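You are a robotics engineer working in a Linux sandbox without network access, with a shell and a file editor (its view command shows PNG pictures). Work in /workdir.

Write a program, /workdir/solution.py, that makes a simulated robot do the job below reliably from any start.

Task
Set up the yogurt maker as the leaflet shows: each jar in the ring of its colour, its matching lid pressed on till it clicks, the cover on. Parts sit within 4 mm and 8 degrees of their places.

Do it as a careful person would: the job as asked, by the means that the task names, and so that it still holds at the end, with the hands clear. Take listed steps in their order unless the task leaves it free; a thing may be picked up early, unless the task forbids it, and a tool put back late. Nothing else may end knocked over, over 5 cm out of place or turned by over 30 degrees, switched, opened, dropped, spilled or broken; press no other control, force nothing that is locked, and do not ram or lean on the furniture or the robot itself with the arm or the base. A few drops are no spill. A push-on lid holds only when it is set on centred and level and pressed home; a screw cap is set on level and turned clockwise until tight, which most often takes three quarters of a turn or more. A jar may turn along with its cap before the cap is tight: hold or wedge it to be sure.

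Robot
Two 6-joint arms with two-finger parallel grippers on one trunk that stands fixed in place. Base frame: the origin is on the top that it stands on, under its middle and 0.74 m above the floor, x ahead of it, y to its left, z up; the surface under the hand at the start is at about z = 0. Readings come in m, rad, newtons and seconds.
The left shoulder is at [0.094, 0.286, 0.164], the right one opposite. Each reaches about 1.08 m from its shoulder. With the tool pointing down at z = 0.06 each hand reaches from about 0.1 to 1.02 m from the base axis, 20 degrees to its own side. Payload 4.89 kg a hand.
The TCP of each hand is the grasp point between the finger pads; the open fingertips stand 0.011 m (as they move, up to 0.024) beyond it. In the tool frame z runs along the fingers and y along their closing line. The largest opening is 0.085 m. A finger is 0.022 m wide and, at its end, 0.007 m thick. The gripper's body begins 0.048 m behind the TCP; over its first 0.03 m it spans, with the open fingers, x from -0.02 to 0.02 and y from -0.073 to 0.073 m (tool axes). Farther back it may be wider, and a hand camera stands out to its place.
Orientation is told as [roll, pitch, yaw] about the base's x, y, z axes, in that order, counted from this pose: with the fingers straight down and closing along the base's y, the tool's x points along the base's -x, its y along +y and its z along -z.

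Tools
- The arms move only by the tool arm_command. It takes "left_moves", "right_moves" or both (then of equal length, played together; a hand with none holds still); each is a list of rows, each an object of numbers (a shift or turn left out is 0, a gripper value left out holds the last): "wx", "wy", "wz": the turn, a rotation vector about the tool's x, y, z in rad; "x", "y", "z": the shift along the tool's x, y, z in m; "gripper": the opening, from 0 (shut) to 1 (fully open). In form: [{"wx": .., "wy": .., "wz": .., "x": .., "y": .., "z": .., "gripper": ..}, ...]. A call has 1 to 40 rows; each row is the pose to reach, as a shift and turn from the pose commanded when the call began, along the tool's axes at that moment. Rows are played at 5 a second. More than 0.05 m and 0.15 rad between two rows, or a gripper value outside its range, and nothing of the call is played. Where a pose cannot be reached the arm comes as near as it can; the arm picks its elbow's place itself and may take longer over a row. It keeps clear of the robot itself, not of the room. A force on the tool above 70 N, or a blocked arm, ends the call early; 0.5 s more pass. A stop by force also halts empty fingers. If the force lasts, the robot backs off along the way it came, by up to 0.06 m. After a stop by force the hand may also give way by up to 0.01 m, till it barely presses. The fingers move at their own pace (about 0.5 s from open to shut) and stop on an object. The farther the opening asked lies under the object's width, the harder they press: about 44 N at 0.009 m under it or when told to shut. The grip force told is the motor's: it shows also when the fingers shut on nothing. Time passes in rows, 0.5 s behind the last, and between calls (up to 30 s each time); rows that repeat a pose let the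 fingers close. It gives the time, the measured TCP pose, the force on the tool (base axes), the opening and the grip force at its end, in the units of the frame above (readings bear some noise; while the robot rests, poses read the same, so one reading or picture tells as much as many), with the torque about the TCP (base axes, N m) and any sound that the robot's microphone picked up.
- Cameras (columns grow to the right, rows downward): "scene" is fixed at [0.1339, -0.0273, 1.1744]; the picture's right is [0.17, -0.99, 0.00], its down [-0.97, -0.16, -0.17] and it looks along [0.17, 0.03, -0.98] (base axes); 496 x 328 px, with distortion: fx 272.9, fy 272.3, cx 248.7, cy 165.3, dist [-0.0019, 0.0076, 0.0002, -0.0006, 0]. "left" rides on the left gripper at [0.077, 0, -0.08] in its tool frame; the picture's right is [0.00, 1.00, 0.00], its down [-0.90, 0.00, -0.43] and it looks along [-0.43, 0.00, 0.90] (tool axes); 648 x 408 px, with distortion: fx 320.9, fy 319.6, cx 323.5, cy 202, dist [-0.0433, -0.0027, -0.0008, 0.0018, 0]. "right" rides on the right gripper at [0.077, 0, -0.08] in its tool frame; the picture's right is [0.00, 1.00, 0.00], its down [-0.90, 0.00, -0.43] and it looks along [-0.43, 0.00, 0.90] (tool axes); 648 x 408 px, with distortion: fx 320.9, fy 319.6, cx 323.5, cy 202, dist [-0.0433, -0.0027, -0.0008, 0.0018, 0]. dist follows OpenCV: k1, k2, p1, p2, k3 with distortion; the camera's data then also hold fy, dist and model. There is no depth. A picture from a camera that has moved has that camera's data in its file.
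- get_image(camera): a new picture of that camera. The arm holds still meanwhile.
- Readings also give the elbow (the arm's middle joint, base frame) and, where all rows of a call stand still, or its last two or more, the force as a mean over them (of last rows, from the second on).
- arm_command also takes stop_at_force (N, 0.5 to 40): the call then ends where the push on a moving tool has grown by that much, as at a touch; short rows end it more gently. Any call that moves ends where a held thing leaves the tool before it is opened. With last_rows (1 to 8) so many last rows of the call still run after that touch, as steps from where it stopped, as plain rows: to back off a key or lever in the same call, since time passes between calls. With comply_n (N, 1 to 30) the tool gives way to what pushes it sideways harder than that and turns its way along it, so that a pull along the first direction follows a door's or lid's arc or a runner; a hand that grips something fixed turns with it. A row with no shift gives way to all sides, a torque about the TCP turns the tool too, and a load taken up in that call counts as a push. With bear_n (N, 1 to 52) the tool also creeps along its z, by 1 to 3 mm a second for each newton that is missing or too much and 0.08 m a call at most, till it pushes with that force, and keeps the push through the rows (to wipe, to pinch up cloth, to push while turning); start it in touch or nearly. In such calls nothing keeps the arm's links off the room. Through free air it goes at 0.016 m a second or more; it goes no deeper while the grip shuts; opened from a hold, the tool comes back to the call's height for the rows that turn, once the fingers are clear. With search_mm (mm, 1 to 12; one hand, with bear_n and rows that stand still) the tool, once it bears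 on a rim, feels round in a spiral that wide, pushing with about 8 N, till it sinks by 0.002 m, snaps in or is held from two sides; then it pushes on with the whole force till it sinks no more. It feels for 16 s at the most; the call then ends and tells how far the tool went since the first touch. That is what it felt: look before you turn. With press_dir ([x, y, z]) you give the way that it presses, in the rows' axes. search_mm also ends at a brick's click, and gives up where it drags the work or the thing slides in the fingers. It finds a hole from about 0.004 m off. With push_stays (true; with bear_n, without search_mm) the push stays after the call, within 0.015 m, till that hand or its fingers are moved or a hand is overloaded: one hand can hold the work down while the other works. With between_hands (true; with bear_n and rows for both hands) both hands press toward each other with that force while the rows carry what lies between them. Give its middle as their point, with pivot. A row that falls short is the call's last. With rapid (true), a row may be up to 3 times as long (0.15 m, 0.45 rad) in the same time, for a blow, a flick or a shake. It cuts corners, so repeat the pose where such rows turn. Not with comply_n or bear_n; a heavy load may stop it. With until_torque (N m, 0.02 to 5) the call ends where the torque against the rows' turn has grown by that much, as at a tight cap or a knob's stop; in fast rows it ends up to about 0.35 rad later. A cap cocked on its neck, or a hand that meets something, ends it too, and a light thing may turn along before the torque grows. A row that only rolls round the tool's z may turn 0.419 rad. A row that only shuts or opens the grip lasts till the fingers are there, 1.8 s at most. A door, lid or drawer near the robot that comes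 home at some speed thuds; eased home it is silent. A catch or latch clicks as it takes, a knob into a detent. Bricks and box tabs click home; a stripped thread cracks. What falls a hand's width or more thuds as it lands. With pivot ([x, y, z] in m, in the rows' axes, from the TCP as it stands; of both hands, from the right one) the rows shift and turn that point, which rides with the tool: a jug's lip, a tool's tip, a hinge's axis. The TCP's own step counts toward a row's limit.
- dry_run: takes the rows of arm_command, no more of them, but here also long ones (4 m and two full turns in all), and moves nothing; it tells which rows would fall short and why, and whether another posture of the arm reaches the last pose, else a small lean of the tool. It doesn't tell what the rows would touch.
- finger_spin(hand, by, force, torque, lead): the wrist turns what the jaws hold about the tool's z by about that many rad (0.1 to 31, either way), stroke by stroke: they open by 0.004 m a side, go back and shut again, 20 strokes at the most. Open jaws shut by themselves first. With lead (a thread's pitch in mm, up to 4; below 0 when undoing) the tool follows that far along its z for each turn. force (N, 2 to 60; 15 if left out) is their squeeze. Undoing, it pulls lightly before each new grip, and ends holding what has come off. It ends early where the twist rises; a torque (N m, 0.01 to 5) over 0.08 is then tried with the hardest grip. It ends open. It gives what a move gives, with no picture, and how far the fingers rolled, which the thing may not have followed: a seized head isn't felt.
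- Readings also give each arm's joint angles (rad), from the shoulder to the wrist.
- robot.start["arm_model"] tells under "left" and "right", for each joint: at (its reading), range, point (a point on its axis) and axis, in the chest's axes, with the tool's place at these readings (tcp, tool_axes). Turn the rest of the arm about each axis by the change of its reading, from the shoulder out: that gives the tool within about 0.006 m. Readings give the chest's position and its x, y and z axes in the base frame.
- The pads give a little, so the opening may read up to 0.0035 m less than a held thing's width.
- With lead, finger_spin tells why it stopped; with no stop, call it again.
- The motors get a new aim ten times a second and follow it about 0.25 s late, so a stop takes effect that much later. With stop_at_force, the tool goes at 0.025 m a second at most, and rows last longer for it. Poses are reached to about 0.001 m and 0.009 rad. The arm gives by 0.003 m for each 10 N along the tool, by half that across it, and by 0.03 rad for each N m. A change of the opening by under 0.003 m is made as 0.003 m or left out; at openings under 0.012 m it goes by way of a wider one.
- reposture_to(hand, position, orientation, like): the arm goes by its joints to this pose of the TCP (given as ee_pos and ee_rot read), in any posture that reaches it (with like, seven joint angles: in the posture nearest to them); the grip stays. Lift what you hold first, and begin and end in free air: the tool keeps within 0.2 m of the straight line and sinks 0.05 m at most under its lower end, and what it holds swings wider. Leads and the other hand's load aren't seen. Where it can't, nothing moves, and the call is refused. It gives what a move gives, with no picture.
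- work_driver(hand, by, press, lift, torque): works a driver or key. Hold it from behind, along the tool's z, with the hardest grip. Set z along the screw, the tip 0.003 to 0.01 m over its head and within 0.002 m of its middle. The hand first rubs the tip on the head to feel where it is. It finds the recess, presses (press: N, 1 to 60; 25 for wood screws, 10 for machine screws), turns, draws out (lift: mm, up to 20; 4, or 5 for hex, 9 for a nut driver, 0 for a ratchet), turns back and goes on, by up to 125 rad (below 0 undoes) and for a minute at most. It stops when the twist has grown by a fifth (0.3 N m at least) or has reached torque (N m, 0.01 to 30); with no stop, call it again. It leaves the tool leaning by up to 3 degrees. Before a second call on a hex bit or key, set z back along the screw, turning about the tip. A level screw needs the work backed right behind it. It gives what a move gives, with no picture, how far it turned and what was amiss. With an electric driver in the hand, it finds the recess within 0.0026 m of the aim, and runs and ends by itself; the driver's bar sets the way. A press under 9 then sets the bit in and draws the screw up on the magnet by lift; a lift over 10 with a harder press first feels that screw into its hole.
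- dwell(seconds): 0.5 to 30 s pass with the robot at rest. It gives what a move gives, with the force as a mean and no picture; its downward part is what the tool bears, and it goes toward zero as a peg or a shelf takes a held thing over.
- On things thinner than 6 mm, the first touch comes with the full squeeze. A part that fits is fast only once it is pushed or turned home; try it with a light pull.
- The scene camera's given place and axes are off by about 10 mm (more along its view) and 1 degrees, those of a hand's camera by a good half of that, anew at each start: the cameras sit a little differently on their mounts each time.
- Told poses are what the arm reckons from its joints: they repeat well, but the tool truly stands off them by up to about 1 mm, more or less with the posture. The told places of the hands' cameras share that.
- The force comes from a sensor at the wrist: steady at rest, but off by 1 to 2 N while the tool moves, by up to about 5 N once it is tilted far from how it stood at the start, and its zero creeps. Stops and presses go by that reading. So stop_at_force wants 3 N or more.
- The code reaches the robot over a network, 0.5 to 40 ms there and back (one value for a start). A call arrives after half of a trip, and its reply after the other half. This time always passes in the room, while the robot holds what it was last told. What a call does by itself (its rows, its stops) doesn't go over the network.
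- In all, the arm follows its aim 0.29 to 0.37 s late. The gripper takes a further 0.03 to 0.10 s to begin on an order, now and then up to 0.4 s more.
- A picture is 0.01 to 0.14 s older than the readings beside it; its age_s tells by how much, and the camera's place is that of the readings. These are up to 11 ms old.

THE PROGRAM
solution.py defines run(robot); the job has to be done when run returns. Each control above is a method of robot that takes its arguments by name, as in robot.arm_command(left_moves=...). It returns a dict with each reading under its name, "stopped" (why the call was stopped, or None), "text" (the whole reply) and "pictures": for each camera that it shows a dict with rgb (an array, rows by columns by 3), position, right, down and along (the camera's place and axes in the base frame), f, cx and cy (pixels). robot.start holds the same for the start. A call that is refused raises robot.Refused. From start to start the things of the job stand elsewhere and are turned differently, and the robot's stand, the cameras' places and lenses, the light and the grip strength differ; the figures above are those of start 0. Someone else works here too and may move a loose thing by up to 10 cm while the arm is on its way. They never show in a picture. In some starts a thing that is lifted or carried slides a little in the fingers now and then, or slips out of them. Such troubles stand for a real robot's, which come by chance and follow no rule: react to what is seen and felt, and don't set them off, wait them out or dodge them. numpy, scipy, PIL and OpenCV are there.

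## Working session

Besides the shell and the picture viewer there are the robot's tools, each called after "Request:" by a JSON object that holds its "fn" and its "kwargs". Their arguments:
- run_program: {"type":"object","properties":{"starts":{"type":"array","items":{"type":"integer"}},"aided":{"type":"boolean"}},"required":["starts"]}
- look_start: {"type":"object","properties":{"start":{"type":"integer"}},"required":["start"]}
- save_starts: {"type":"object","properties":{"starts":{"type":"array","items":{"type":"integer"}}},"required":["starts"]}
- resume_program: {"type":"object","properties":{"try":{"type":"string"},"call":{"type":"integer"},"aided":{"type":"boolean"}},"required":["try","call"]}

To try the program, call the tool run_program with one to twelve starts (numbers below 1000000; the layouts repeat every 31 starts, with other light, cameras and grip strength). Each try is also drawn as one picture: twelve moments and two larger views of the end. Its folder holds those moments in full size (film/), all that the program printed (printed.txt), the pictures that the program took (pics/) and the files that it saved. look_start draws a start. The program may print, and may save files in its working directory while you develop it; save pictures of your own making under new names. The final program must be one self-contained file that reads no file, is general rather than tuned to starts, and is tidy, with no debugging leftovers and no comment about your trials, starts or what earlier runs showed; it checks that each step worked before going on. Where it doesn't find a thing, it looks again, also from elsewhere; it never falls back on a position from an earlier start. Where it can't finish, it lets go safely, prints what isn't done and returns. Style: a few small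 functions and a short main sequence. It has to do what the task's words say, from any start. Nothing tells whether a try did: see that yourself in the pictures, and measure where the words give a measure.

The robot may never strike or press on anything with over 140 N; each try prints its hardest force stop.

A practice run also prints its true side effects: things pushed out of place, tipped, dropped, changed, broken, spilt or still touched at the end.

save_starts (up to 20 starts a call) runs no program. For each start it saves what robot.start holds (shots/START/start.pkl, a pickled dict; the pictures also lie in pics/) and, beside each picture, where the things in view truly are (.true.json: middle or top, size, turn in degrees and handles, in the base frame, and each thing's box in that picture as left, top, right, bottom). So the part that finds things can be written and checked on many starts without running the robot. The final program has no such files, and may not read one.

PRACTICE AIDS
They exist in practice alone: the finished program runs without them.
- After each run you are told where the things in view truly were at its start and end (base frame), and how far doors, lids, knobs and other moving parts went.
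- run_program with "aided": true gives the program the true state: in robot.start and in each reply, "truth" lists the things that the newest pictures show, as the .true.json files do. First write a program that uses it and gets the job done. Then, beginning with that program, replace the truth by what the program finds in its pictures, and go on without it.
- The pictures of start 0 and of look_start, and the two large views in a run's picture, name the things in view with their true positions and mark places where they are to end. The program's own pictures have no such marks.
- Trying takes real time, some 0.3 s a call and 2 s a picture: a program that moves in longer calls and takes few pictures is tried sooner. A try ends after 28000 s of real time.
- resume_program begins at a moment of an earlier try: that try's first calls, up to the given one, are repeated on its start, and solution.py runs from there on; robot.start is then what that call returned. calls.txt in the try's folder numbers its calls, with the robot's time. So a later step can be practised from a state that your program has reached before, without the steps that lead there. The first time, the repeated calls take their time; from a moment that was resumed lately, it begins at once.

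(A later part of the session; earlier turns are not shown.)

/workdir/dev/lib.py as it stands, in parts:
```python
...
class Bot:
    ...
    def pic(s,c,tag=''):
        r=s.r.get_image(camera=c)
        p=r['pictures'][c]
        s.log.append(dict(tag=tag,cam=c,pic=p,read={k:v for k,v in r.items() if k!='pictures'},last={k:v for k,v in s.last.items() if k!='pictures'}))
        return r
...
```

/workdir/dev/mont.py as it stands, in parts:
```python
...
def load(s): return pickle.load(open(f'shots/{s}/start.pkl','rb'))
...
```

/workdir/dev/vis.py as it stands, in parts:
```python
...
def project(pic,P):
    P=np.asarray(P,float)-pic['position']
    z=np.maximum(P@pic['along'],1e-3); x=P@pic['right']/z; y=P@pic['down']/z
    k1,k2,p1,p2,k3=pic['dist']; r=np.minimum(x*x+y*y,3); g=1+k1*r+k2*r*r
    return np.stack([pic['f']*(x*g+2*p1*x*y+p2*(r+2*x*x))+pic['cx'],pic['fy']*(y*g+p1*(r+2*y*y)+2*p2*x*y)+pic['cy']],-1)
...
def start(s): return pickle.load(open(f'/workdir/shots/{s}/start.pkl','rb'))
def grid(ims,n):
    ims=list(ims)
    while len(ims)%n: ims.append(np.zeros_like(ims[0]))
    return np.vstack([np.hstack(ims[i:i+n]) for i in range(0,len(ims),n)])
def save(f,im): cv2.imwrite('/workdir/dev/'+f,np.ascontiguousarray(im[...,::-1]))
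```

```bash
cd /workdir; cut -c1-520 runs/005_start0/printed.txt | head -75
```

```text
go left [0.45 0.35 0.35] -> [0.4495, 0.35, 0.3496] [0.002, -0.002, 0.0] F [0.2, 0.4, 0.0] op 0.0853 None t 1.9
go right [ 0.45 -0.35  0.35] -> [0.4498, -0.3496, 0.3498] [0.004, -0.002, 0.0] F [0.3, 0.1, -0.2] op 0.0853 None t 3.6
DRY left [[0.26, 0.42, 0.15], [0.26, 0.42, 0.03]] {'stopped': None, 'text': "left hand would fall short: row 1, 2 (row 1: the arm would meet the robot's body; short by 0.005 m and 0.035 rad; no clear posture reaches the last pose from here; it does with the tool turned by [-0.192, 0.192, 0.0] rad about the base axes)", 'left hand would fall short': "row 1, 2 (row 1: the arm would meet the robot's body; short by 0.005 m and 0.035 rad; no clear posture reaches the last pose from here; it does with the tool turned by 
DRY left [[0.23, 0.42, 0.15], [0.23, 0.42, 0.03]] {'stopped': None, 'text': "left hand would fall short: row 1, 2 (row 1: the arm would meet the robot's body; short by 0.041 m and 0.209 rad; no clear posture reaches the last pose from here; it does with the tool turned by [-0.367, 0.367, 0.0] rad about the base axes)", 'left hand would fall short': "row 1, 2 (row 1: the arm would meet the robot's body; short by 0.041 m and 0.209 rad; no clear posture reaches the last pose from here; it does with the tool turned by 
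DRY left [[0.21, 0.42, 0.15], [0.21, 0.42, 0.03]] {'stopped': None, 'text': "left hand would fall short: row 1, 2 (row 1: the arm would meet the robot's body; short by 0.062 m and 0.297 rad; no clear posture reaches the last pose from here)", 'left hand would fall short': "row 1, 2 (row 1: the arm would meet the robot's body; short by 0.062 m and 0.297 rad; no clear posture reaches the last pose from here)", 'pictures': {}}
DRY left [[0.19, 0.42, 0.15], [0.19, 0.42, 0.03]] {'stopped': None, 'text': "left hand would fall short: row 1, 2 (row 1: the arm would meet the robot's body; short by 0.081 m and 0.367 rad; no clear posture reaches the last pose from here)", 'left hand would fall short': "row 1, 2 (row 1: the arm would meet the robot's body; short by 0.081 m and 0.367 rad; no clear posture reaches the last pose from here)", 'pictures': {}}
DRY left [[0.2, 0.1, 0.2], [0.09, 0.0, 0.15], [0.09, 0.0, 0.02]] {'stopped': None, 'text': "left hand would fall short: row 3 (row 3: the arm would meet the robot's body; short by 0.085 m and 0.0 rad; no clear posture reaches the last pose from here; it does with the tool turned by [-0.192, 0.192, 0.0] rad about the base axes)", 'left hand would fall short': "row 3 (row 3: the arm would meet the robot's body; short by 0.085 m and 0.0 rad; no clear posture reaches the last pose from here; it does with the tool turne
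DRY left [[0.2, 0.1, 0.2], [0.09, 0.0, 0.15], [0.09, 0.0, 0.02]] {'stopped': None, 'text': 'left hand would fall short: row 2, 3 (row 2: joint 6 at its end (1 is at the shoulder); short by 0.093 m and 0.89 rad; another posture of the arm reaches the last pose)', 'left hand would fall short': 'row 2, 3 (row 2: joint 6 at its end (1 is at the shoulder); short by 0.093 m and 0.89 rad; another posture of the arm reaches the last pose)', 'pictures': {}}
DRY left [[0.2, 0.1, 0.2], [0.09, 0.0, 0.15], [0.09, 0.0, 0.02]] {'stopped': None, 'text': "left hand would fall short: row 3 (row 3: the arm would meet the robot's body; short by 0.056 m and 0.0 rad; no clear posture reaches the last pose from here)", 'left hand would fall short': "row 3 (row 3: the arm would meet the robot's body; short by 0.056 m and 0.0 rad; no clear posture reaches the last pose from here)", 'pictures': {}}
DRY right [[0.3, 0.1, 0.15], [0.2, 0.4, 0.15], [0.2, 0.4, 0.03]] {'stopped': None, 'text': 'right hand would fall short: row 2, 3 (row 2: the arm would meet the other arm; short by 0.096 m and 0.0 rad; no clear posture reaches the last pose from here; it does with the tool turned by [0.0, 0.524, 0.0] rad about the base axes)', 'right hand would fall short': 'row 2, 3 (row 2: the arm would meet the other arm; short by 0.096 m and 0.0 rad; no clear posture reaches the last pose from here; it does with the tool turned
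go left [0.3  0.1  0.25] -> [0.2992, 0.1004, 0.2495] [0.005, 0.0, 0.0] F [0.7, 0.0, 0.2] op 0.0853 None t 5.9
go left [0.3  0.1  0.25] -> [0.2997, 0.1004, 0.2496] [0.0, 0.0, 0.0] F [0.3, 0.3, 0.3] op 0.0853 None t 6.8
go left [0.3  0.1  0.25] -> [0.2997, 0.1004, 0.2496] [0.0, 0.0, 0.0] F [0.7, 0.2, 0.4] op 0.0853 None t 7.7
go left [0.3  0.1  0.25] -> [0.2997, 0.1004, 0.2496] [0.0, 0.0, 0.0] F [0.6, 0.3, 0.5] op 0.0853 None t 8.6
go left [0.3005 0.1005 0.25  ] -> [0.3008, 0.1002, 0.2494] [0.0, 0.0, 0.0] F [0.2, 0.2, 0.3] op 0.0853 None t 9.5
go left [0.301 0.101 0.25 ] -> [0.3005, 0.1013, 0.2493] [0.0, 0.0, 0.0] F [0.5, 0.5, -0.2] op 0.0853 None t 10.4
go left [0.3015 0.1015 0.25  ] -> [0.3016, 0.1014, 0.2493] [0.0, 0.0, 0.0] F [0.5, 0.5, -0.2] op 0.0853 None t 11.3
go left [0.302 0.102 0.25 ] -> [0.3016, 0.1014, 0.2494] [0.0, 0.0, 0.0] F [0.4, 0.7, 0.1] op 0.0853 None t 12.2
go left [0.302 0.102 0.25 ] -> [0.3016, 0.1014, 0.2494] [0.0, 0.0, 0.0] F [0.3, 0.3, -0.2] op 0.0853 None t 13.1
go left [0.301 0.101 0.25 ] -> [0.3007, 0.1014, 0.2494] [0.0, 0.0, 0.0] F [0.4, 0.4, -0.1] op 0.0853 None t 14.0
go left [0.3  0.1  0.25] -> [0.2998, 0.1001, 0.2493] [0.002, 0.0, 0.0] F [0.4, 0.4, 0.0] op 0.0853 None t 14.9
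go left [0.3 0.1 0.2] -> [0.3001, 0.0999, 0.1999] [0.002, 0.0, 0.0] F [0.0, 0.2, 0.1] op 0.0853 None t 16.6
go left [0.3  0.1  0.25] -> [0.2998, 0.1, 0.2492] [0.0, 0.0, 0.0] F [0.3, 0.1, -0.8] op 0.0853 None t 18.9
go left [0.22 0.1  0.2 ] -> [0.2199, 0.1003, 0.1998] [0.0, 0.003, -2.599] F [1.0, -0.2, 0.3] op 0.0853 None t 23.4
go left [0.3  0.1  0.25] -> [0.3002, 0.1004, 0.249] [0.002, 0.002, 0.002] F [-0.2, 0.3, 0.0] op 0.0853 None t 27.9
go left [0.308 0.01  0.12 ] -> [0.3078, 0.0103, 0.1192] [0.002, 0.0, 0.0] F [0.4, 0.4, 0.4] op 0.0853 None t 29.6
go left [0.328 0.01  0.2  ] -> [0.3279, 0.0104, 0.1997] [0.0, 0.0, 0.0] F [0.3, 0.0, -0.1] op 0.0853 None t 31.0
go left [ 0.3208 -0.0086  0.12  ] -> [0.3206, -0.0088, 0.1191] [0.002, -0.003, 1.201] F [0.1, 0.3, 0.6] op 0.0853 None t 33.7
go left [0.328 0.01  0.2  ] -> [0.3278, 0.0103, 0.1996] [-0.002, 0.0, 1.199] F [0.1, 0.3, -0.5] op 0.0853 None t 35.0
go left [0.3208 0.0286 0.12  ] -> [0.3213, 0.0287, 0.1199] [0.0, 0.001, -1.201] F [0.0, -0.4, 0.5] op 0.0853 None t 39.5
go left [0.328 0.01  0.2  ] -> [0.3281, 0.0107, 0.2] [0.0, 0.001, -1.199] F [0.1, 0.0, -0.2] op 0.0853 None t 40.9
go left [0.3427 0.0235 0.12  ] -> [0.343, 0.0235, 0.1196] [0.0, 0.002, -2.402] F [-0.3, 0.0, 0.7] op 0.0853 None t 43.6
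go left [0.328 0.01  0.2  ] -> [0.3278, 0.0103, 0.1995] [0.0, 0.002, -2.4] F [0.6, 0.6, -0.4] op 0.0853 None t 44.9
go left [0.328 0.01  0.2  ] -> [0.3279, 0.0105, 0.1991] [0.004, 0.002, 0.0] F [0.5, 0.3, 0.4] op 0.0853 None t 49.3
go left [0.238 0.01  0.13 ] -> [0.2381, 0.0106, 0.1298] [0.002, -0.499, 0.001] F [0.4, 0.4, 1.3] op 0.0853 None t 51.0
go left [0.328 0.01  0.2  ] -> [0.3274, 0.0105, 0.1994] [-0.004, 0.0, 0.0] F [-0.1, -0.1, -0.7] op 0.0853 None t 52.5
go left [0.481 0.264 0.2  ] -> [0.4808, 0.2642, 0.1997] [-0.007, 0.002, 0.0] F [0.0, -0.2, 0.0] op 0.0853 None t 54.6
go left [0.471 0.264 0.11 ] -> [0.4711, 0.2644, 0.1094] [-0.004, -0.002, 0.0] F [0.3, 0.3, 0.7] op 0.0853 None t 56.1
go left [0.4774 0.2547 0.11  ] -> [0.4776, 0.2546, 0.1096] [0.0, -0.002, 1.201] F [0.0, 0.4, 0.2] op 0.0853 None t 58.8
go left [0.4774 0.2733 0.11  ] -> [0.4771, 0.2734, 0.1096] [0.002, 0.003, -1.199] F [0.0, 0.0, -0.2] op 0.0853 None t 63.4
0]] ['left hand out of reach, approached as far as the arm can', "left joints allow a turn about the tool's z of"]
go left [0.4884 0.2572 0.11  ] -> [0.4852, 0.2603, 0.1097] [-0.002, 0.002, -3.122] F [0.1, 0.8, 0.0] op 0.0853 None t 67.1
0]] ['left hand out of reach, approached as far as the arm can', "left joints allow a turn about the tool's z of"]
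go left [0.481 0.264 0.2  ] -> [0.4853, 0.2593, 0.1106] [-0.002, 0.002, -3.122] F [0.4, 0.7, -0.1] op 0.0853 None t 68.0
0.0, 1.0]] ['left hand out of reach, approached as far as the arm can', "left joints allow a turn about the tool's z of"]
go left [0.481 0.194 0.1  ] -> [0.5271, 0.258, 0.0501] [-0.021, -0.417, -3.103] F [0.0, 0.4, -0.1] op 0.0853 None t 69.5
0]] ['left hand out of reach, approached as far as the arm can', "left joints allow a turn about the tool's z of"]
go left [0.481 0.264 0.2  ] -> [0.526, 0.2565, 0.0513] [-0.029, -0.41, -3.11] F [0.0, 0.2, -0.7] op 0.0853 None t 70.5
0]] ['left hand out of reach, approached as far as the arm can', "left joints allow a turn about the tool's z of"]
go left [0.331 0.215 0.2  ] -> [0.5602, 0.2678, 0.0365] [-0.043, -0.412, -3.089] F [-0.1, -0.4, -0.5] op 0.0853 None t 71.6
2, -0.0001, 1.0]]
stops so far: 1, the hardest at 94 N
stopped in row 4 (left hand): the force on the tool passed its limit at 94 N (the readings are from after the stop); the commanded pose is now the measured one ["left joints allow a turn about the tool's z of", 'stops so far', 'stopped in row 4 (left hand)']
go left [0.331 0.215 0.09 ] -> [0.5488, 0.2656, 0.0127] [-0.012, -0.374, -3.098] F [-1.1, 0.2, 8.3] op 0.0865 stopped in row 4 (left hand): the force on the tool passed its limit at 94 N (the readings are from after the stop); the commanded pose is now the measured one t 72.7
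0]]
stops so far: 1, the hardest at 94 N
stopped in row 2 (left hand): the held thing left the tool; the commanded pose is now the measured one ['left hand out of reach, approached as far as the arm can', "left joints allow a turn about the tool's z of", 'stops so far', 'stopped in row 2 (left hand)']
go left [0.331 0.215 0.09 ] -> [0.5489, 0.2638, 0.013] [-0.023, -0.375, -3.093] F [0.8, 1.1, 1.1] op 0.0856 stopped in row 2 (left hand): the held thing left the tool; the commanded pose is now the measured one t 74.2
go left [0.331 0.215 0.09 ] -> [0.3311, 0.215, 0.0898] [0.002, 0.0, -1.204] F [0.6, 0.2, -0.2] op 0.0853 None t 77.9
go left [0.331 0.215 0.1  ] -> [0.3313, 0.2147, 0.0991] [0.002, 0.0, -1.571] F [0.4, 0.1, 0.1] op 0.0853 None t 79.3
go left [0.331 0.25  0.08 ] -> [0.3305, 0.2499, 0.0792] [0.0, -0.702, -1.573] F [1.5, 0.0, -0.1] op 0.0853 None t 81.2
go left [0.331 0.215 0.25 ] -> [0.3311, 0.2142, 0.2496] [-0.002, 0.0, -0.003] F [0.4, 0.3, -0.1] op 0.0853 None t 84.5
go left [0.45 0.35 0.35] -> [0.4497, 0.3494, 0.3499] [-0.005, 0.001, -0.004] F [0.3, 0.0, 0.0] op 0.0853 None t 86.2
go right [ 0.486 -0.279  0.2  ] -> [0.485, -0.2787, 0.2] [-0.002, 0.003, 0.0] F [-0.1, 0.0, -0.4] op 0.0853 None t 87.7
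go right [ 0.476 -0.279  0.13 ] -> [0.4751, -0.2787, 0.1301] [0.0, 0.0, 0.0] F [0.6, 0.0, -0.1] op 0.0853 None t 89.0
go right [ 0.4824 -0.2883  0.13  ] -> [0.4821, -0.288, 0.1304] [0.002, -0.002, 1.196] F [0.3, 0.0, 0.1] op 0.0853 None t 91.8
go right [ 0.4824 -0.2697  0.13  ] -> [0.4822, -0.269, 0.1299] [-0.002, -0.002, -1.197] F [0.2, -0.2, -0.1] op 0.0853 None t 96.3
go right [ 0.486 -0.279  0.2  ] -> [0.4856, -0.2787, 0.1998] [0.003, -0.004, -0.002] F [0.9, 0.0, -0.4] op 0.0853 None t 98.8
0.0, 1.0]]
stops so far: 1, the hardest at 94 N ['right hand out of reach, approached as far as the arm can', "right joints allow a turn about the tool's z of", 'stops so far']
go right [ 0.396 -0.279  0.11 ] -> [0.4029, -0.2787, 0.1174] [0.0, -0.64, 0.002] F [1.9, -1.6, 0.5] op 0.0853 None t 100.5
0.0, 1.0]]
stops so far: 1, the hardest at 94 N ["right joints allow a turn about the tool's z of", 'stops so far']
go right [ 0.486 -0.279  0.2  ] -> [0.4983, -0.2788, 0.2024] [0.0, 0.06, 0.0] F [-0.2, -0.2, -0.2] op 0.0853 None t 102.2
```

```bash
cd /workdir/dev; python3 - <<'E'
from vis import *
L=pickle.load(open('../runs/005_start0/log.pkl','rb'))
for i,l in enumerate(L): print(i,l['tag'],l['pic']['position'],l['pic']['age_s'])
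save('a.png',grid([L[i]['pic']['rgb'][::-1,::-1] for i in (0,9,10,7,18,22)],2))
E
```

```text
0 pole [0.2858 0.1394 0.2795] 0.031
1 base [0.231  0.0097 0.1993] 0.031
2 base [0.2509 0.0099 0.2797] 0.033
3 base [ 0.293  -0.0813  0.1987] 0.042
4 base [ 0.2999 -0.0618  0.2794] 0.044
5 base [0.2938 0.0994 0.1997] 0.027
6 base [0.3004 0.0816 0.28  ] 0.029
7 base [0.3998 0.0744 0.1996] 0.038
8 base [0.3847 0.0617 0.2793] 0.04
9 base [0.1323 0.0096 0.1626] 0.029
10 carrier [0.3941 0.2643 0.1892] 0.025
11 carrier [0.4498 0.1822 0.1895] 0.033
12 carrier [0.4493 0.3443 0.1898] 0.016
13 carrier [0.562  0.2612 0.1896] 0.029
14 carrier [0.6299 0.2597 0.0921] 0.036
15 jar [0.6497 0.2686 0.0589] 0.04
16 jar [0.6499 0.2662 0.059 ] 0.026
17 jar [0.3036 0.2859 0.1696] 0.016
18 jar [0.3307 0.3597 0.0906] 0.036
19 cover [ 0.3986 -0.2782  0.2097] 0.046
20 cover [ 0.4543 -0.3593  0.2097] 0.021
21 cover [ 0.4548 -0.1971  0.2091] 0.038
22 cover [ 0.2937 -0.2784  0.1346] 0.019
```

View /workdir/dev/a.png

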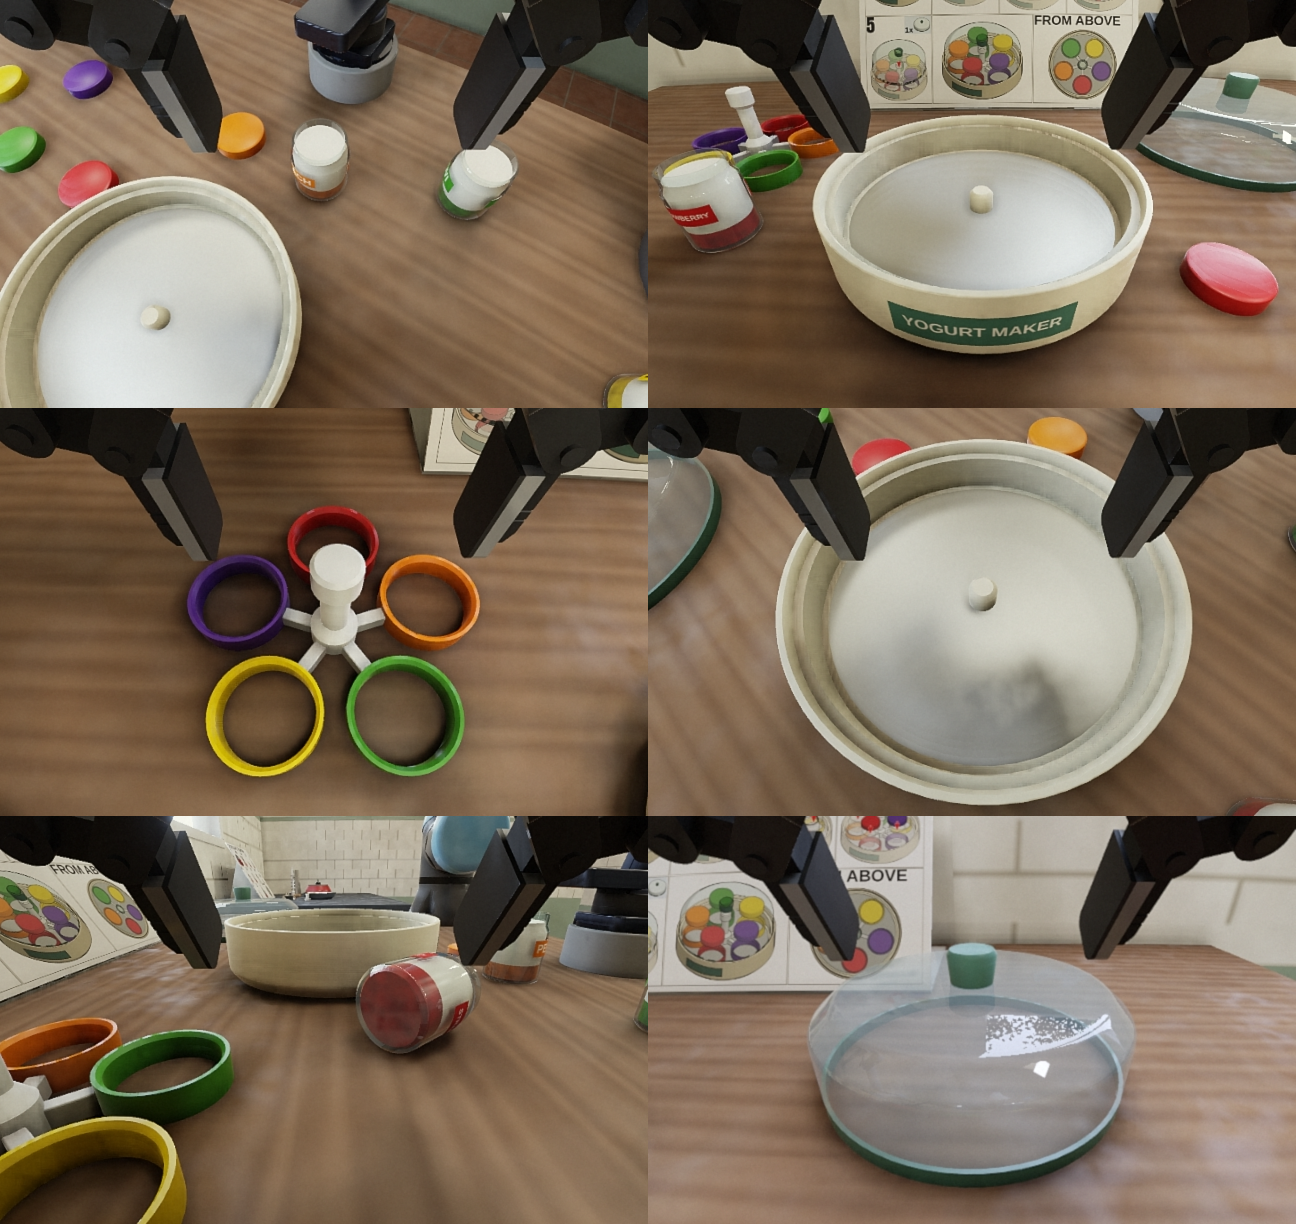

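```bash
cd /workdir/dev; cat > geo.py <<'E'
from vis import *
from scipy.optimize import least_squares
from scipy.spatial.transform import Rotation as Rot
def remount(pic,m):
    A=np.array([pic['right'],pic['down'],pic['along']]).T
    B=A@Rot.from_rotvec(m[3:]).as_matrix()
    return dict(pic,position=pic['position']+A@m[:3],right=B[:,0],down=B[:,1],along=B[:,2])
def circ(c,r,z,a): return np.stack([c[0]+r*np.cos(a),c[1]+r*np.sin(a),z+0*a],-1)
def edge(pic,P,Q,reach):
    uv=project(pic,P); t=project(pic,Q)-uv; n=np.stack([t[:,1],-t[:,0]],-1); n/=np.linalg.norm(n,axis=1,keepdims=True)
    s=np.arange(-reach-1,reach+1.01,0.25)
    g=(uv[:,None]+s[None,:,None]*n[:,None]).astype(np.float32)
    v=cv2.remap(cv2.GaussianBlur(pic['rgb'].astype(np.float32),(0,0),0.7),g[...,0],g[...,1],cv2.INTER_CUBIC)
    d=np.linalg.norm(v[:,4:]-v[:,:-4],axis=2); k=d.argmax(1)
    ok=(k>0)&(k<d.shape[1]-1)&(d.max(1)>3)&(v.max(2).min(1)>45)&(uv>3).all(1)&(uv[:,0]<644)&(uv[:,1]<404)
    return uv+s[2:-2][k][:,None]*n,n,ok
def draw(pic,Ps,k=2):
    im=cv2.resize(pic['rgb'],None,fx=k,fy=k,interpolation=cv2.INTER_CUBIC)
    for P in Ps:
        for u in (project(pic,P)+0.5)*k-0.5: cv2.circle(im,tuple(int(round(x)) for x in u),1,(0,0,255),-1)
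    return im
E
python3 - <<'E'
from geo import *
L=pickle.load(open('../runs/005_start0/log.pkl','rb'))
a=np.linspace(0,2*np.pi,120,endpoint=False)
v=np.r_[np.zeros(6),0.328,0.01,0.108,0.058]
for reach in (14,10,6,3,2):
    obs=[]
    for i in range(1,9):
        p=remount(L[i]['pic'],v[:6]); e,n,ok=edge(p,circ(v[6:8],v[8],v[9],a),circ(v[6:8],v[8],v[9],a+.01),reach); obs.append((i,e,n,ok))
    def res(v): return np.concatenate([((project(remount(L[i]['pic'],v[:6]),circ(v[6:8],v[8],v[9],a))-e)*n).sum(1)[ok] for i,e,n,ok in obs]+[[(v[9]-0.058)*1e4]])
    r=least_squares(res,v,loss='cauchy',f_scale=reach/6,x_scale=0.001); v=r.x; print(np.round(v,4),np.median(abs(r.fun)))
m=v[:6]; np.save('m0.npy',m)
print([np.round(np.median(abs(((project(remount(L[i]['pic'],v[:6]),circ(v[6:8],v[8],v[9],a))-e)*n).sum(1)[ok])),2) for i,e,n,ok in obs])
# (r,z) edge energy map
def rz(idx,cs,rs,zs):
    M=np.zeros((len(zs),len(rs)))
    for i in idx:
        p=remount(L[i]['pic'],m); g=cv2.GaussianBlur(p['rgb'].astype(np.float32),(0,0),0.6)
        gx=cv2.Sobel(g,cv2.CV_32F,1,0);gy=cv2.Sobel(g,cv2.CV_32F,0,1); G=np.sqrt(np.minimum(np.sqrt((gx**2+gy**2).sum(2)),200))
        for c in cs:
          for k,z in enumerate(zs):
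            P=np.stack([circ(c,r,z,a) for r in rs]); uv=project(p,P).astype(np.float32)
            M[k]+=cv2.remap(G,uv[...,0],uv[...,1],cv2.INTER_LINEAR).mean(1)
    return M
from scipy.ndimage import maximum_filter
def peaks(M,rs,zs,n=10):
    k=np.argwhere((M==maximum_filter(M,size=5))); k=sorted(k,key=lambda q:-M[tuple(q)])[:n]
    print([(round(rs[j],4),round(zs[i],4),round(M[i,j],1)) for i,j in k])
np.set_printoptions(legacy='1.25')
rs=np.arange(0.088,0.112,0.00025);zs=np.arange(0,0.064,0.0005); peaks(rz(range(1,10),[v[6:8]],rs,zs),rs,zs,14)
rs=np.arange(0.002,0.012,0.00025); peaks(rz(range(1,10),[v[6:8]],rs,zs),rs,zs,6)
w=np.array([0.475,0.264,0.0,0.0645,0.031,0.016])
def rings(w,a): return np.concatenate([circ(w[:2]+w[3]*np.array([np.cos(w[2]+k*2*np.pi/5),np.sin(w[2]+k*2*np.pi/5)]),w[4],w[5],a) for k in range(5)])
for reach in (6,4,3,2,1.5):
    obs=[(i,)+edge(remount(L[i]['pic'],m),rings(w,a),rings(w,a+.01),reach) for i in range(10,14)]
    def res(w): return np.concatenate([((project(remount(L[i]['pic'],m),rings(w,a))-e)*n).sum(1)[ok] for i,e,n,ok in obs])
    r=least_squares(res,w,loss='cauchy',f_scale=reach/6,x_scale=0.001); w=r.x; print(np.round(w,4),np.median(abs(r.fun)))
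cs=[w[:2]+w[3]*np.array([np.cos(w[2]+k*2*np.pi/5),np.sin(w[2]+k*2*np.pi/5)]) for k in range(5)]
rs=np.arange(0.024,0.034,0.00025);zs=np.arange(-0.003,0.024,0.0005); peaks(rz(range(10,14),cs,rs,zs),rs,zs,8)
rs=np.arange(0.004,0.018,0.00025);zs=np.arange(-0.003,0.085,0.0005); peaks(rz(range(10,14),[w[:2]],rs,zs),rs,zs,10)
save('a.png',np.vstack([draw(remount(L[11]['pic'],m),[rings(w,a[::3])])[200:],draw(remount(L[9]['pic'],m),[circ(v[6:8],v[8],v[9],a)])[100:]]))
E
```

```text
[ 0.008   0.0029  0.001  -0.0088 -0.0102  0.0302  0.3278  0.0093  0.1075
  0.058 ] 0.18446383433451685
[ 0.0054  0.0031  0.0008 -0.0078  0.0016  0.0169  0.3278  0.0093  0.1076
  0.058 ] 0.16990510856260704
[ 0.0056  0.0031  0.0008 -0.0077  0.0007  0.0176  0.3278  0.0093  0.1076
  0.058 ] 0.20615063366333786
[ 0.0056  0.003   0.0008 -0.0079  0.0011  0.0169  0.3278  0.0093  0.1076
  0.058 ] 0.22940483084033364
[ 0.0055  0.003   0.0009 -0.0079  0.0014  0.0164  0.3278  0.0093  0.1076
  0.058 ] 0.23043339048887782
[np.float64(0.25), np.float64(0.03), np.float64(0.24), np.float64(0.12), np.float64(0.24), np.float64(0.26), np.float64(0.24), np.float64(0.23)]
[(0.1078, 0.0575, 114.7), (0.0935, 0.027, 96.7), (0.0978, 0.026, 94.3), (0.0978, 0.05, 86.3), (0.103, 0.05, 85.7), (0.104, 0.0585, 85.5), (0.0985, 0.0195, 85.1), (0.102, 0.0615, 83.3), (0.1025, 0.054, 80.0), (0.1095, 0.045, 76.5), (0.1008, 0.02, 75.4), (0.0965, 0.0635, 75.1), (0.1048, 0.052, 74.1), (0.0965, 0.0585, 72.3)]
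[(0.0023, 0.013, 96.1), (0.0063, 0.041, 93.5), (0.0088, 0.0375, 89.9), (0.009, 0.0285, 87.1), (0.0085, 0.026, 86.9), (0.006, 0.02, 83.3)]
[ 0.4752  0.2634 -0.0148  0.063   0.031   0.0158] 0.20936981915533392
[ 0.4752  0.2634 -0.015   0.063   0.031   0.0159] 0.18258395246444564
[ 0.4752  0.2634 -0.0149  0.063   0.031   0.0159] 0.22439365997699556
[ 0.4752  0.2633 -0.0151  0.063   0.031   0.0159] 0.21415634920894489
[ 0.4752  0.2633 -0.015   0.063   0.031   0.0159] 0.23703595548585443
[(0.031, 0.016, 271.6), (0.0268, 0.0135, 251.9), (0.0262, 0.002, 215.1), (0.0288, 0.01, 212.3), (0.0315, 0.008, 207.2), (0.0313, 0.0015, 193.0), (0.0295, -0.003, 188.7)]
[(0.012, 0.076, 54.3), (0.014, 0.0165, 46.7), (0.0103, 0.0785, 44.7), (0.0148, 0.0025, 38.3), (0.0168, 0.0085, 38.0), (0.0133, -0.003, 37.7), (0.0178, 0.0275, 36.5), (0.008, 0.024, 36.3), (0.0125, 0.063, 36.2), (0.0155, 0.0825, 35.5)]
```

View /workdir/dev/a.png

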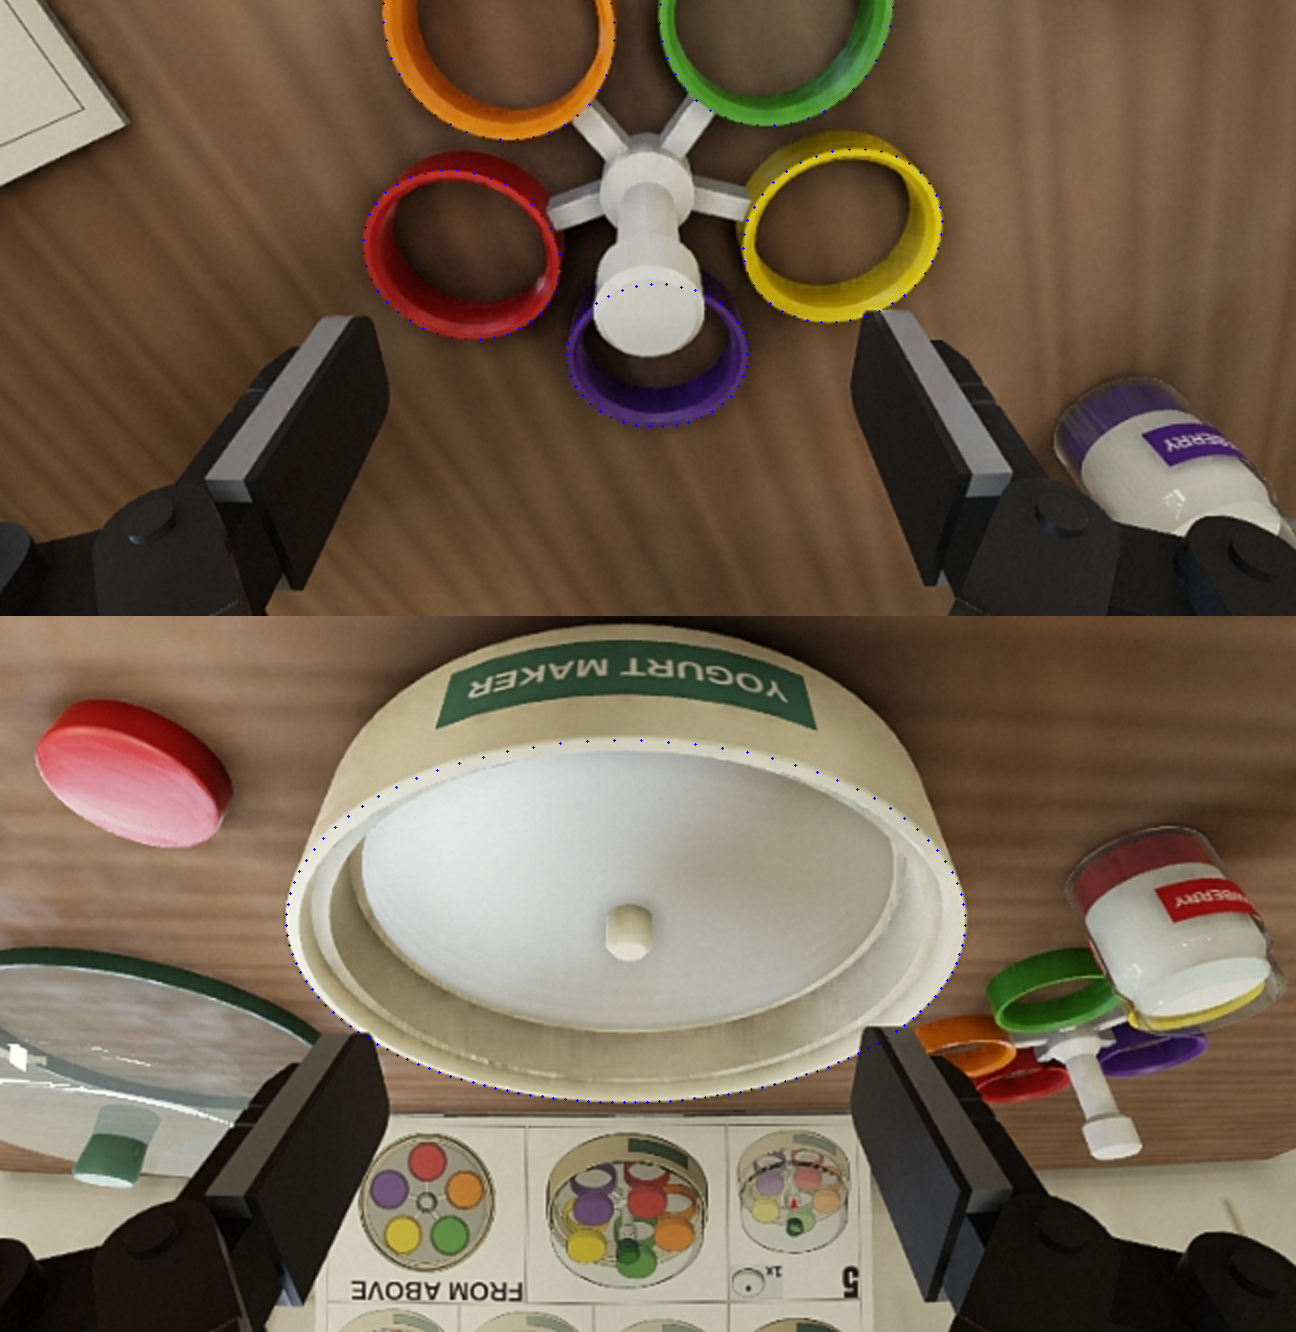

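```bash
cd /workdir; cat > dev/motion.py <<'E'
import numpy as np, cv2, pickle, time
from scipy.optimize import least_squares
from scipy.spatial.transform import Rotation

UPPER_ARM, FOREARM, SIDE_STEP, WRIST_LINK, HAND_LENGTH, SHOULDER_Z = 0.425, 0.392, 0.134, 0.1, 0.242, 0.164
FULL_OPENING = 0.085
UP = np.array([0.0, 0.0, 1.0])

def wrap(angle):
    return (angle + np.pi) % (2 * np.pi) - np.pi

def heading(angle):
    return np.stack([np.cos(angle), np.sin(angle), np.zeros_like(angle)], -1)

def tool_axes(yaw, lean=0.0, roll=0.0):
    return Rotation.from_euler("xyz", [roll, lean, yaw]).as_matrix() @ np.diag([-1.0, 1.0, -1.0])

def pose_at(point, yaw, lean=0.0):
    return np.array([*point, yaw, lean], float)

def raised(pose, z):
    return np.r_[pose[:2], z, pose[3:]]

def tip_length(opening):
    return 0.024 - 0.013 * (opening / FULL_OPENING) ** 2.3

class Trouble(Exception):
    pass

class Arm:
    def __init__(self, robot, name):
        self.robot, self.name = robot, name
        self.side = 1 if name == "left" else -1
        self.foot = np.array([*robot.start["arm_model"][name]["point"][0][:2], 0.0])
        self.parked = False
        self.take(robot.start, True)

    def take(self, reply, lost_aim):
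        self.reply = reply
        self.point = np.array(reply[self.name + "_ee_pos"])
        roll, lean, yaw = reply[self.name + "_ee_rot"]
        self.axes = tool_axes(yaw, lean, roll)
        self.opening = reply[self.name + "_opening"]
        self.force = np.array(reply[self.name + "_force"])
        if lost_aim:
            self.aim, self.aim_axes = pose_at(self.point, yaw, lean), self.axes

    def to_polar(self, pose):
        wrist = pose[:3] - HAND_LENGTH * tool_axes(*pose[3:])[:, 2] - self.foot
        radial = np.sqrt(max(wrist[0] ** 2 + wrist[1] ** 2 - SIDE_STEP ** 2, 1e-6))
        pan = np.arctan2(wrist[1], wrist[0]) + self.side * np.arctan2(SIDE_STEP, radial)
        return np.array([pan, radial, wrist[2], wrap(pose[3] - pan), pose[4]])

    def from_polar(self, polar):
        pan, radial, z, twist, lean = polar
        wrist = self.foot + radial * heading(pan) + SIDE_STEP * heading(pan - self.side * np.pi / 2) + z * UP
        return pose_at(wrist + HAND_LENGTH * tool_axes(pan + twist, lean)[:, 2], pan + twist, lean)

    def path(self, goals, step, turn, start=None):
        poses, here = [], self.aim if start is None else start
        for goal in goals:
            a, b = self.to_polar(here), self.to_polar(goal)
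            fine = np.array([self.from_polar(a + (b - a) * t) for t in np.linspace(0, 1, 9)])
            d = np.diff(fine, axis=0) * 8
            count = max(np.linalg.norm(d[:, :3], axis=1).max() / step, np.linalg.norm(d[:, 3:], axis=1).max() / turn, 1)
            poses += [self.from_polar(a + (b - a) * t) for t in np.linspace(0, 1, int(np.ceil(count)) + 1)[1:]]
            here = goal
        return poses

    def rows(self, poses, **extra):
        rows = []
        for pose in poses:
            shift = self.aim_axes.T @ (pose[:3] - self.aim[:3])
            turn = Rotation.from_matrix(self.aim_axes.T @ tool_axes(*pose[3:])).as_rotvec()
            rows.append(dict(zip(("x", "y", "z", "wx", "wy", "wz"), np.r_[shift, turn].tolist()), **extra))
        return {self.name + "_moves": rows}

    def play(self, poses, opening=None, **options):
        extra = {} if opening is None else {"gripper": float(np.clip(opening / FULL_OPENING, 0, 1))}
        for i in range(0, len(poses), 40):
            part = poses[i:i + 40]
            reply = self.robot.arm_command(**self.rows(part, **extra), **options)
            short = bool(reply["stopped"]) or any("out of reach" in key for key in reply)
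            self.aim, self.aim_axes = part[-1], tool_axes(*part[-1][3:])
            self.take(reply, short or "bear_n" in options or "comply_n" in options)
            LOG(self, part[-1], options, reply)
            if short:
                return False
        return True

    def move(self, *goals, opening=None, step=0.04, rest=1, **options):
        poses = self.path(goals, step, 0.13)
        return self.play(poses + poses[-1:] * rest, opening, **options)

    def grip(self, opening):
        self.play([self.aim] * 2, opening)

    def can_follow(self, goals):
        reply = self.robot.dry_run(**self.rows(self.path(goals, 0.12, 0.5)[:40]))
        self.why = reply["text"]
        return not any("fall short" in key for key in reply)

    def upright(self, pan):
        return self.from_polar([pan, 0.2, 0.86, 0.0, 0.0])

    def park(self):
        if not self.parked:
            self.move(raised(self.aim, max(self.aim[2], 0.2)), self.upright(0.0), self.upright(-self.side * 1.85), opening=FULL_OPENING, rest=0)
            self.parked = True

    def wake(self):
        if self.parked:
            self.move(self.upright(0.0), self.from_polar([-self.side * 0.2, 0.33, 0.6, 0, 0]), rest=0)
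            self.parked = False

    def comfort(self, pose):
        pan, radial, z, twist, lean = self.to_polar(pose)
        u = heading(pan)
        tool = tool_axes(*pose[3:])[:, 2]
        link = np.array([-tool[2], tool @ u]); link /= np.linalg.norm(link)
        r, h = np.array([radial, z - SHOULDER_Z]) - WRIST_LINK * link
        span = np.hypot(r, h)
        bend = np.arccos(np.clip((UPPER_ARM ** 2 + span ** 2 - FOREARM ** 2) / (2 * UPPER_ARM * span), -1, 1))
        elbow = self.foot + UPPER_ARM * np.sin(np.arctan2(r, h) - bend) * u
        return min(radial - 0.15, UPPER_ARM + FOREARM - 0.005 - span, 0.68 - elbow[1], (2.95 - abs(twist)) * 0.1)

BASEKEYS = None
def LOG(arm, pose, options, reply):
    ex = {k: v for k, v in reply.items() if k not in arm.robot.start and 'joints allow' not in k and k != 'truth' and k!='stops so far'}
    print(f"{reply['time']:.1f} {arm.name[0]} aim", np.round(pose, 4), 'err', np.round((arm.point - pose[:3]) * 1000, 1), 'F', arm.force, 'op', arm.opening, reply[arm.name + '_finger_force'], options or '', ex or '')
E
cat > dev/exp1.py <<'E'
JARS=dict(red='strawberry',purple='blueberry',yellow='lemon',green='kiwi',orange='peach')
ORDER=['red','purple','yellow','green','orange']
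def run(robot):
    L,R=Arm(robot,'left'),Arm(robot,'right')
    T={t['name']:t for t in robot.start['truth']}
    log=[]
    def pic(a,tag):
        r=robot.get_image(camera=a.name)
        log.append(dict(tag=tag,arm=a.name,pic=r['pictures'][a.name],point=a.point,axes=a.axes,opening=a.opening,truth=r.get('truth')))
        return {t['name']:t for t in r['truth']}
    def use(a):
        (R if a is L else L).park(); a.wake(); return a
    base=np.array(T['yogurt maker base']['centre']); front=np.radians(T['yogurt maker base']['yaw']-90)
    try:
        a=use(L)
        # fingertip length
        a.move(pose_at([0.5,0.08,0.1],0))
        for w in (0.085,0.066,0.054,0.024,0.0):
            a.move(pose_at([0.5,0.08,0.03],0),opening=w,rest=3)
            a.move(pose_at([0.5,0.08,0.0],0),step=0.001,stop_at_force=4)
        a.move(pose_at([0.5,0.08,0.2],0),opening=0.06)
        c=T['jar carrier']; cy=np.radians(c['yaw']-90); hub=np.array(c['centre'])-0.006*heading(cy)
        turn=wrap(front-cy); y0=-turn/2
        g=pose_at([hub[0],hub[1],0.078],y0)
        a.move(raised(g,0.2),g); a.grip(0.0); pic(a,'carrier held table')
        a.move(raised(g,0.17)); pic(a,'carrier held')
        g=pose_at([base[0],base[1],0.078+0.026],y0+turn)
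        a.move(raised(g,0.17),raised(g,0.135)); pic(a,'carrier over')
        a.move(raised(g,g[2]-0.004),step=0.002,stop_at_force=6); print(pic(a,'carrier in')['jar carrier'])
        a.grip(0.05); a.move(raised(g,0.17),opening=0.05); pic(a,'carrier done')
        for k,c in enumerate(ORDER):
            p=np.array(T[JARS[c]+' yogurt jar']['centre'])
            a=use(R if c=='yellow' else L)
            yaw=dict(red=0,purple=0,yellow=1.57,green=-1.57,orange=-1.57)[c]
            g=pose_at([p[0],p[1],0.05],yaw)
            ok=a.can_follow([raised(g,0.17),g]); print(c,a.why)
            if not ok: continue
            a.move(raised(g,0.17),raised(g,0.1),opening=0.085); pic(a,'jar hover')
            a.move(g,opening=0.068); a.grip(0.0); pic(a,'jar held table')
            a.move(raised(g,0.17))
            ang=front+k*2*np.pi/5; q=base+0.063*heading(ang)
            yaw=min((wrap(ang),wrap(ang+np.pi)),key=abs)
            off=[0,0.001,0.002,0.003,0][k]*heading(ang)
            g=pose_at([q[0]+off[0],q[1]+off[1],0.05+0.026],yaw)
            a.move(raised(g,0.17),raised(g,0.125)); pic(a,'jar over')
            a.move(raised(g,g[2]+0.022))
            a.move(raised(g,g[2]-0.004),step=0.002,stop_at_force=6)
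            if a.point[2]>g[2]+0.003:
                a.play([a.aim]*3,bear_n=10,search_mm=5); print(a.reply['text'].split('chest axes')[-1][50:])
            t=pic(a,'jar in'); print(q,t[JARS[c]+' yogurt jar'])
            a.grip(0.064); a.move(raised(a.aim,0.17)); pic(a,'jar done')
        for k,c in enumerate(ORDER):
            p=np.array(T[c+' jar lid']['centre'])
            a=use(L if c in('yellow','purple') else R)
            yaw=dict(red=0.5,purple=-1.57,yellow=-1.57,green=0,orange=1.57)[c]
            g=pose_at([p[0],p[1],0.022],yaw)
            ok=a.can_follow([raised(g,0.15),g]); print(c,a.why)
            if not ok: continue
            a.move(raised(g,0.15),raised(g,0.07),opening=0.085); pic(a,'lid hover')
            a.move(g,opening=0.068); a.grip(0.0); pic(a,'lid held table')
            a.move(raised(g,0.15))
            ang=front+k*2*np.pi/5; q=base+0.063*heading(ang)
            yaw=min((wrap(ang),wrap(ang+np.pi)),key=abs)
            off=[0,0.001,0.002,0.003,0][k]*heading(ang)
            g=pose_at([q[0]+off[0],q[1]+off[1],0.022+0.092-0.012],yaw)
            a.move(raised(g,0.15),raised(g,0.135)); pic(a,'lid over')
            a.move(raised(g,g[2]+0.016))
            a.move(raised(g,g[2]-0.004),step=0.001,stop_at_force=4)
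            for i in range(16):
                a.play([raised(a.aim,a.aim[2]-0.001)]*2)
                if a.force[2]>45 or 'click' in a.reply['text']: break
            t=pic(a,'lid in'); print(q,t[c+' jar lid'],t.get(JARS[c]+' yogurt jar'))
            a.move(raised(a.aim,a.point[2]))
            a.grip(0.066); a.move(raised(a.aim,0.17)); print(pic(a,'lid done')[c+' jar lid'])
        a=use(R)
        p=np.array(T['dome cover']['centre']); g=pose_at([p[0],p[1],0.092],0)
        a.move(raised(g,0.2),raised(g,0.13),opening=0.085); pic(a,'cover hover')
        a.move(g,opening=0.06); a.grip(0); pic(a,'cover held table')
        a.move(raised(g,0.22)); g=pose_at([base[0],base[1],0.092+0.05],0)
        a.move(raised(g,0.22)); pic(a,'cover over')
        a.move(raised(g,g[2]+0.014)); a.move(raised(g,g[2]-0.004),step=0.002,stop_at_force=6); pic(a,'cover in')
        a.grip(0.06); a.move(raised(g,0.22)); print(pic(a,'cover done'))
    finally:
        pickle.dump(log,open('log.pkl','wb'))
E
cat dev/motion.py dev/exp1.py > solution.py
```

```text
(no output)
```

Request:
{"fn": "run_program", "kwargs": {"starts": [0], "aided": true}}

```text
start 0: the program ran to its end; ended at 437 s after 285 calls; force stops 0; side effects: none; picture: runs/006_start0/film.png
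truly, at the start (base frame, m): yogurt maker base middle [0.328, 0.01, 0.029], turned -91.0 degrees; jar carrier middle [0.481, 0.264, 0.039], turned 89.0 degrees; strawberry yogurt jar middle [0.331, 0.215, 0.033], turned -102.0 degrees; blueberry yogurt jar middle [0.338, 0.438, 0.033], turned 142.0 degrees; lemon yogurt jar middle [0.201, 0.362, 0.033], turned -81.0 degrees; kiwi yogurt jar middle [0.094, 0.175, 0.033], turned -178.0 degrees; peach yogurt jar middle [0.147, 0.046, 0.033], turned -122.0 degrees; dome cover middle [0.486, -0.279, 0.043], turned -87.0 degrees; red jar lid middle [0.274, -0.151, 0.007], turned -154.0 degrees; purple jar lid middle [0.17, -0.274, 0.007], turned 87.0 degrees; yellow jar lid middle [0.229, -0.37, 0.007], turned 50.0 degrees; green jar lid middle [0.284, -0.261, 0.007], turned -4.0 degrees; orange jar lid middle [0.147, -0.055, 0.007], turned -113.0 degrees; leaflet middle [0.712, -0.026, 0.133], turned -91.0 degrees
truly, at the end (base frame, m): yogurt maker base middle [0.328, 0.01, 0.029], turned -91.0 degrees; jar carrier middle [0.322, 0.01, 0.065], turned -91.0 degrees; strawberry yogurt jar middle [0.266, 0.01, 0.059], turned -102.0 degrees; blueberry yogurt jar middle [0.414, 0.451, 0.025], turned 74.0 degrees; lemon yogurt jar middle [0.273, 0.384, 0.033], turned -81.0 degrees; kiwi yogurt jar middle [0.381, 0.047, 0.059], turned -53.0 degrees; peach yogurt jar middle [0.31, 0.07, 0.059], turned -105.0 degrees; dome cover middle [0.328, 0.01, 0.093], turned -87.0 degrees; red jar lid middle [0.266, 0.01, 0.089], turned 176.0 degrees; purple jar lid middle [0.308, -0.049, 0.042], turned -114.0 degrees; yellow jar lid middle [0.379, -0.028, 0.043], turned 100.0 degrees; green jar lid middle [0.381, 0.047, 0.089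], turned 25.0 degrees; orange jar lid middle [0.31, 0.07, 0.089], turned 84.0 degrees; leaflet middle [0.712, -0.026, 0.133], turned -91.0 degrees
r aim [0.3285 0.0103 0.1417 0.002  0.    ] err [0. 0. 0.] F [ 0.4 -0.4 -0.5] op 0.0601 0.0  
436.7 r aim [0.328 0.01  0.22  0.    0.   ] err [-0.8  0.3  0.3] F [ 0.7 -0.2 -0.9] op 0.0601 0.0  
{'yogurt maker base': {'name': 'yogurt maker base', 'centre': [0.328, 0.01, 0.029], 'size': [0.216, 0.216, 0.058], 'yaw': -91.0, 'tilt': 0, 'foot_top_z': [0.0, 0.058]}, 'jar carrier': {'name': 'jar carrier', 'centre': [0.322, 0.01, 0.065], 'size': [0.182, 0.176, 0.078], 'yaw': -91.0, 'tilt': 0, 'foot_top_z': [0.026, 0.104]}, 'strawberry yogurt jar': {'name': 'strawberry yogurt jar', 'centre': [0.266, 0.01, 0.059], 'size': [0.052, 0.052, 0.066], 'yaw': -102.0, 'tilt': 0, 'foot_top_z': [0.026, 0.092]}, 'blueberry yogurt jar': {'name': 'blueberry yogurt jar', 'centre': [0.414, 0.451, 0.025], 'size': [0.052, 0.052, 0.066], 'yaw': 74.0, 'tilt': 92, 'foot_top_z': [-0.008, 0.059]}, 'lemon yogurt jar': {'name': 'lemon yogurt jar', 'centre': [0.273, 0.384, 0.033], 'size': [0.052, 0.052, 0.066], 'yaw': -81.0, 'tilt': 0, 'foot_top_z': [0.0, 0.066]}, 'kiwi yogurt jar': {'name': 'kiwi yogurt jar', 'centre': [0.381, 0.047, 0.059], 'size': [0.052, 0.052, 0.066], 'yaw': -53.0, 'tilt': 0, 'foot_top_z': [0.026, 0.092]}, 'peach yogurt jar': {'name': 'peach yogurt jar', 'centre': [0.31, 0.07, 0.059], 'size': [0.052, 0.052, 0.066], 'yaw': -105.0, 'tilt': 0, 'foot_top_z': [0.026, 0.092]}, 'dome cover': {'name': 'dome cover', 'centre': [0.328, 0.01, 0.093], 'size': [0.205, 0.205, 0.085], 'yaw': -87.0, 'tilt': 0, 'foot_top_z': [0.05, 0.135]}, 'red jar lid': {'name': 'red jar lid', 'centre': [0.266, 0.01, 0.089], 'size': [0.054, 0.054, 0.014], 'yaw': 176.0, 'tilt':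 0, 'foot_top_z': [0.082, 0.096]}, 'purple jar lid': {'name': 'purple jar lid', 'centre': [0.308, -0.049, 0.042], 'size': [0.054, 0.054, 0.014], 'yaw': -114.0, 'tilt': 10, 'foot_top_z': [0.031, 0.054]}, 'yellow jar lid': {'name': 'yellow jar lid', 'centre': [0.379, -0.028, 0.043], 'size': [0.054, 0.054, 0.014], 'yaw': 100.0, 'tilt': 23, 'foot_top_z': [0.023, 0.063]}, 'green jar lid': {'name': 'green jar lid', 'centre': [0.381, 0.047, 0.089], 'size': [0.054, 0.054, 0.014], 'yaw': 25.0, 'tilt': 0, 'foot_top_z': [0.082, 0.096]}, 'orange jar lid': {'name': 'orange jar lid', 'centre': [0.31, 0.07, 0.089], 'size': [0.054, 0.054, 0.014], 'yaw': 84.0, 'tilt': 0, 'foot_top_z': [0.082, 0.096]}, 'leaflet': {'name': 'leaflet', 'centre': [0.712, -0.026, 0.133], 'size': [0.42, 0.193, 0.265], 'yaw': -91.0, 'tilt': 0, 'foot_top_z': [0.0, 0.265]}}
```

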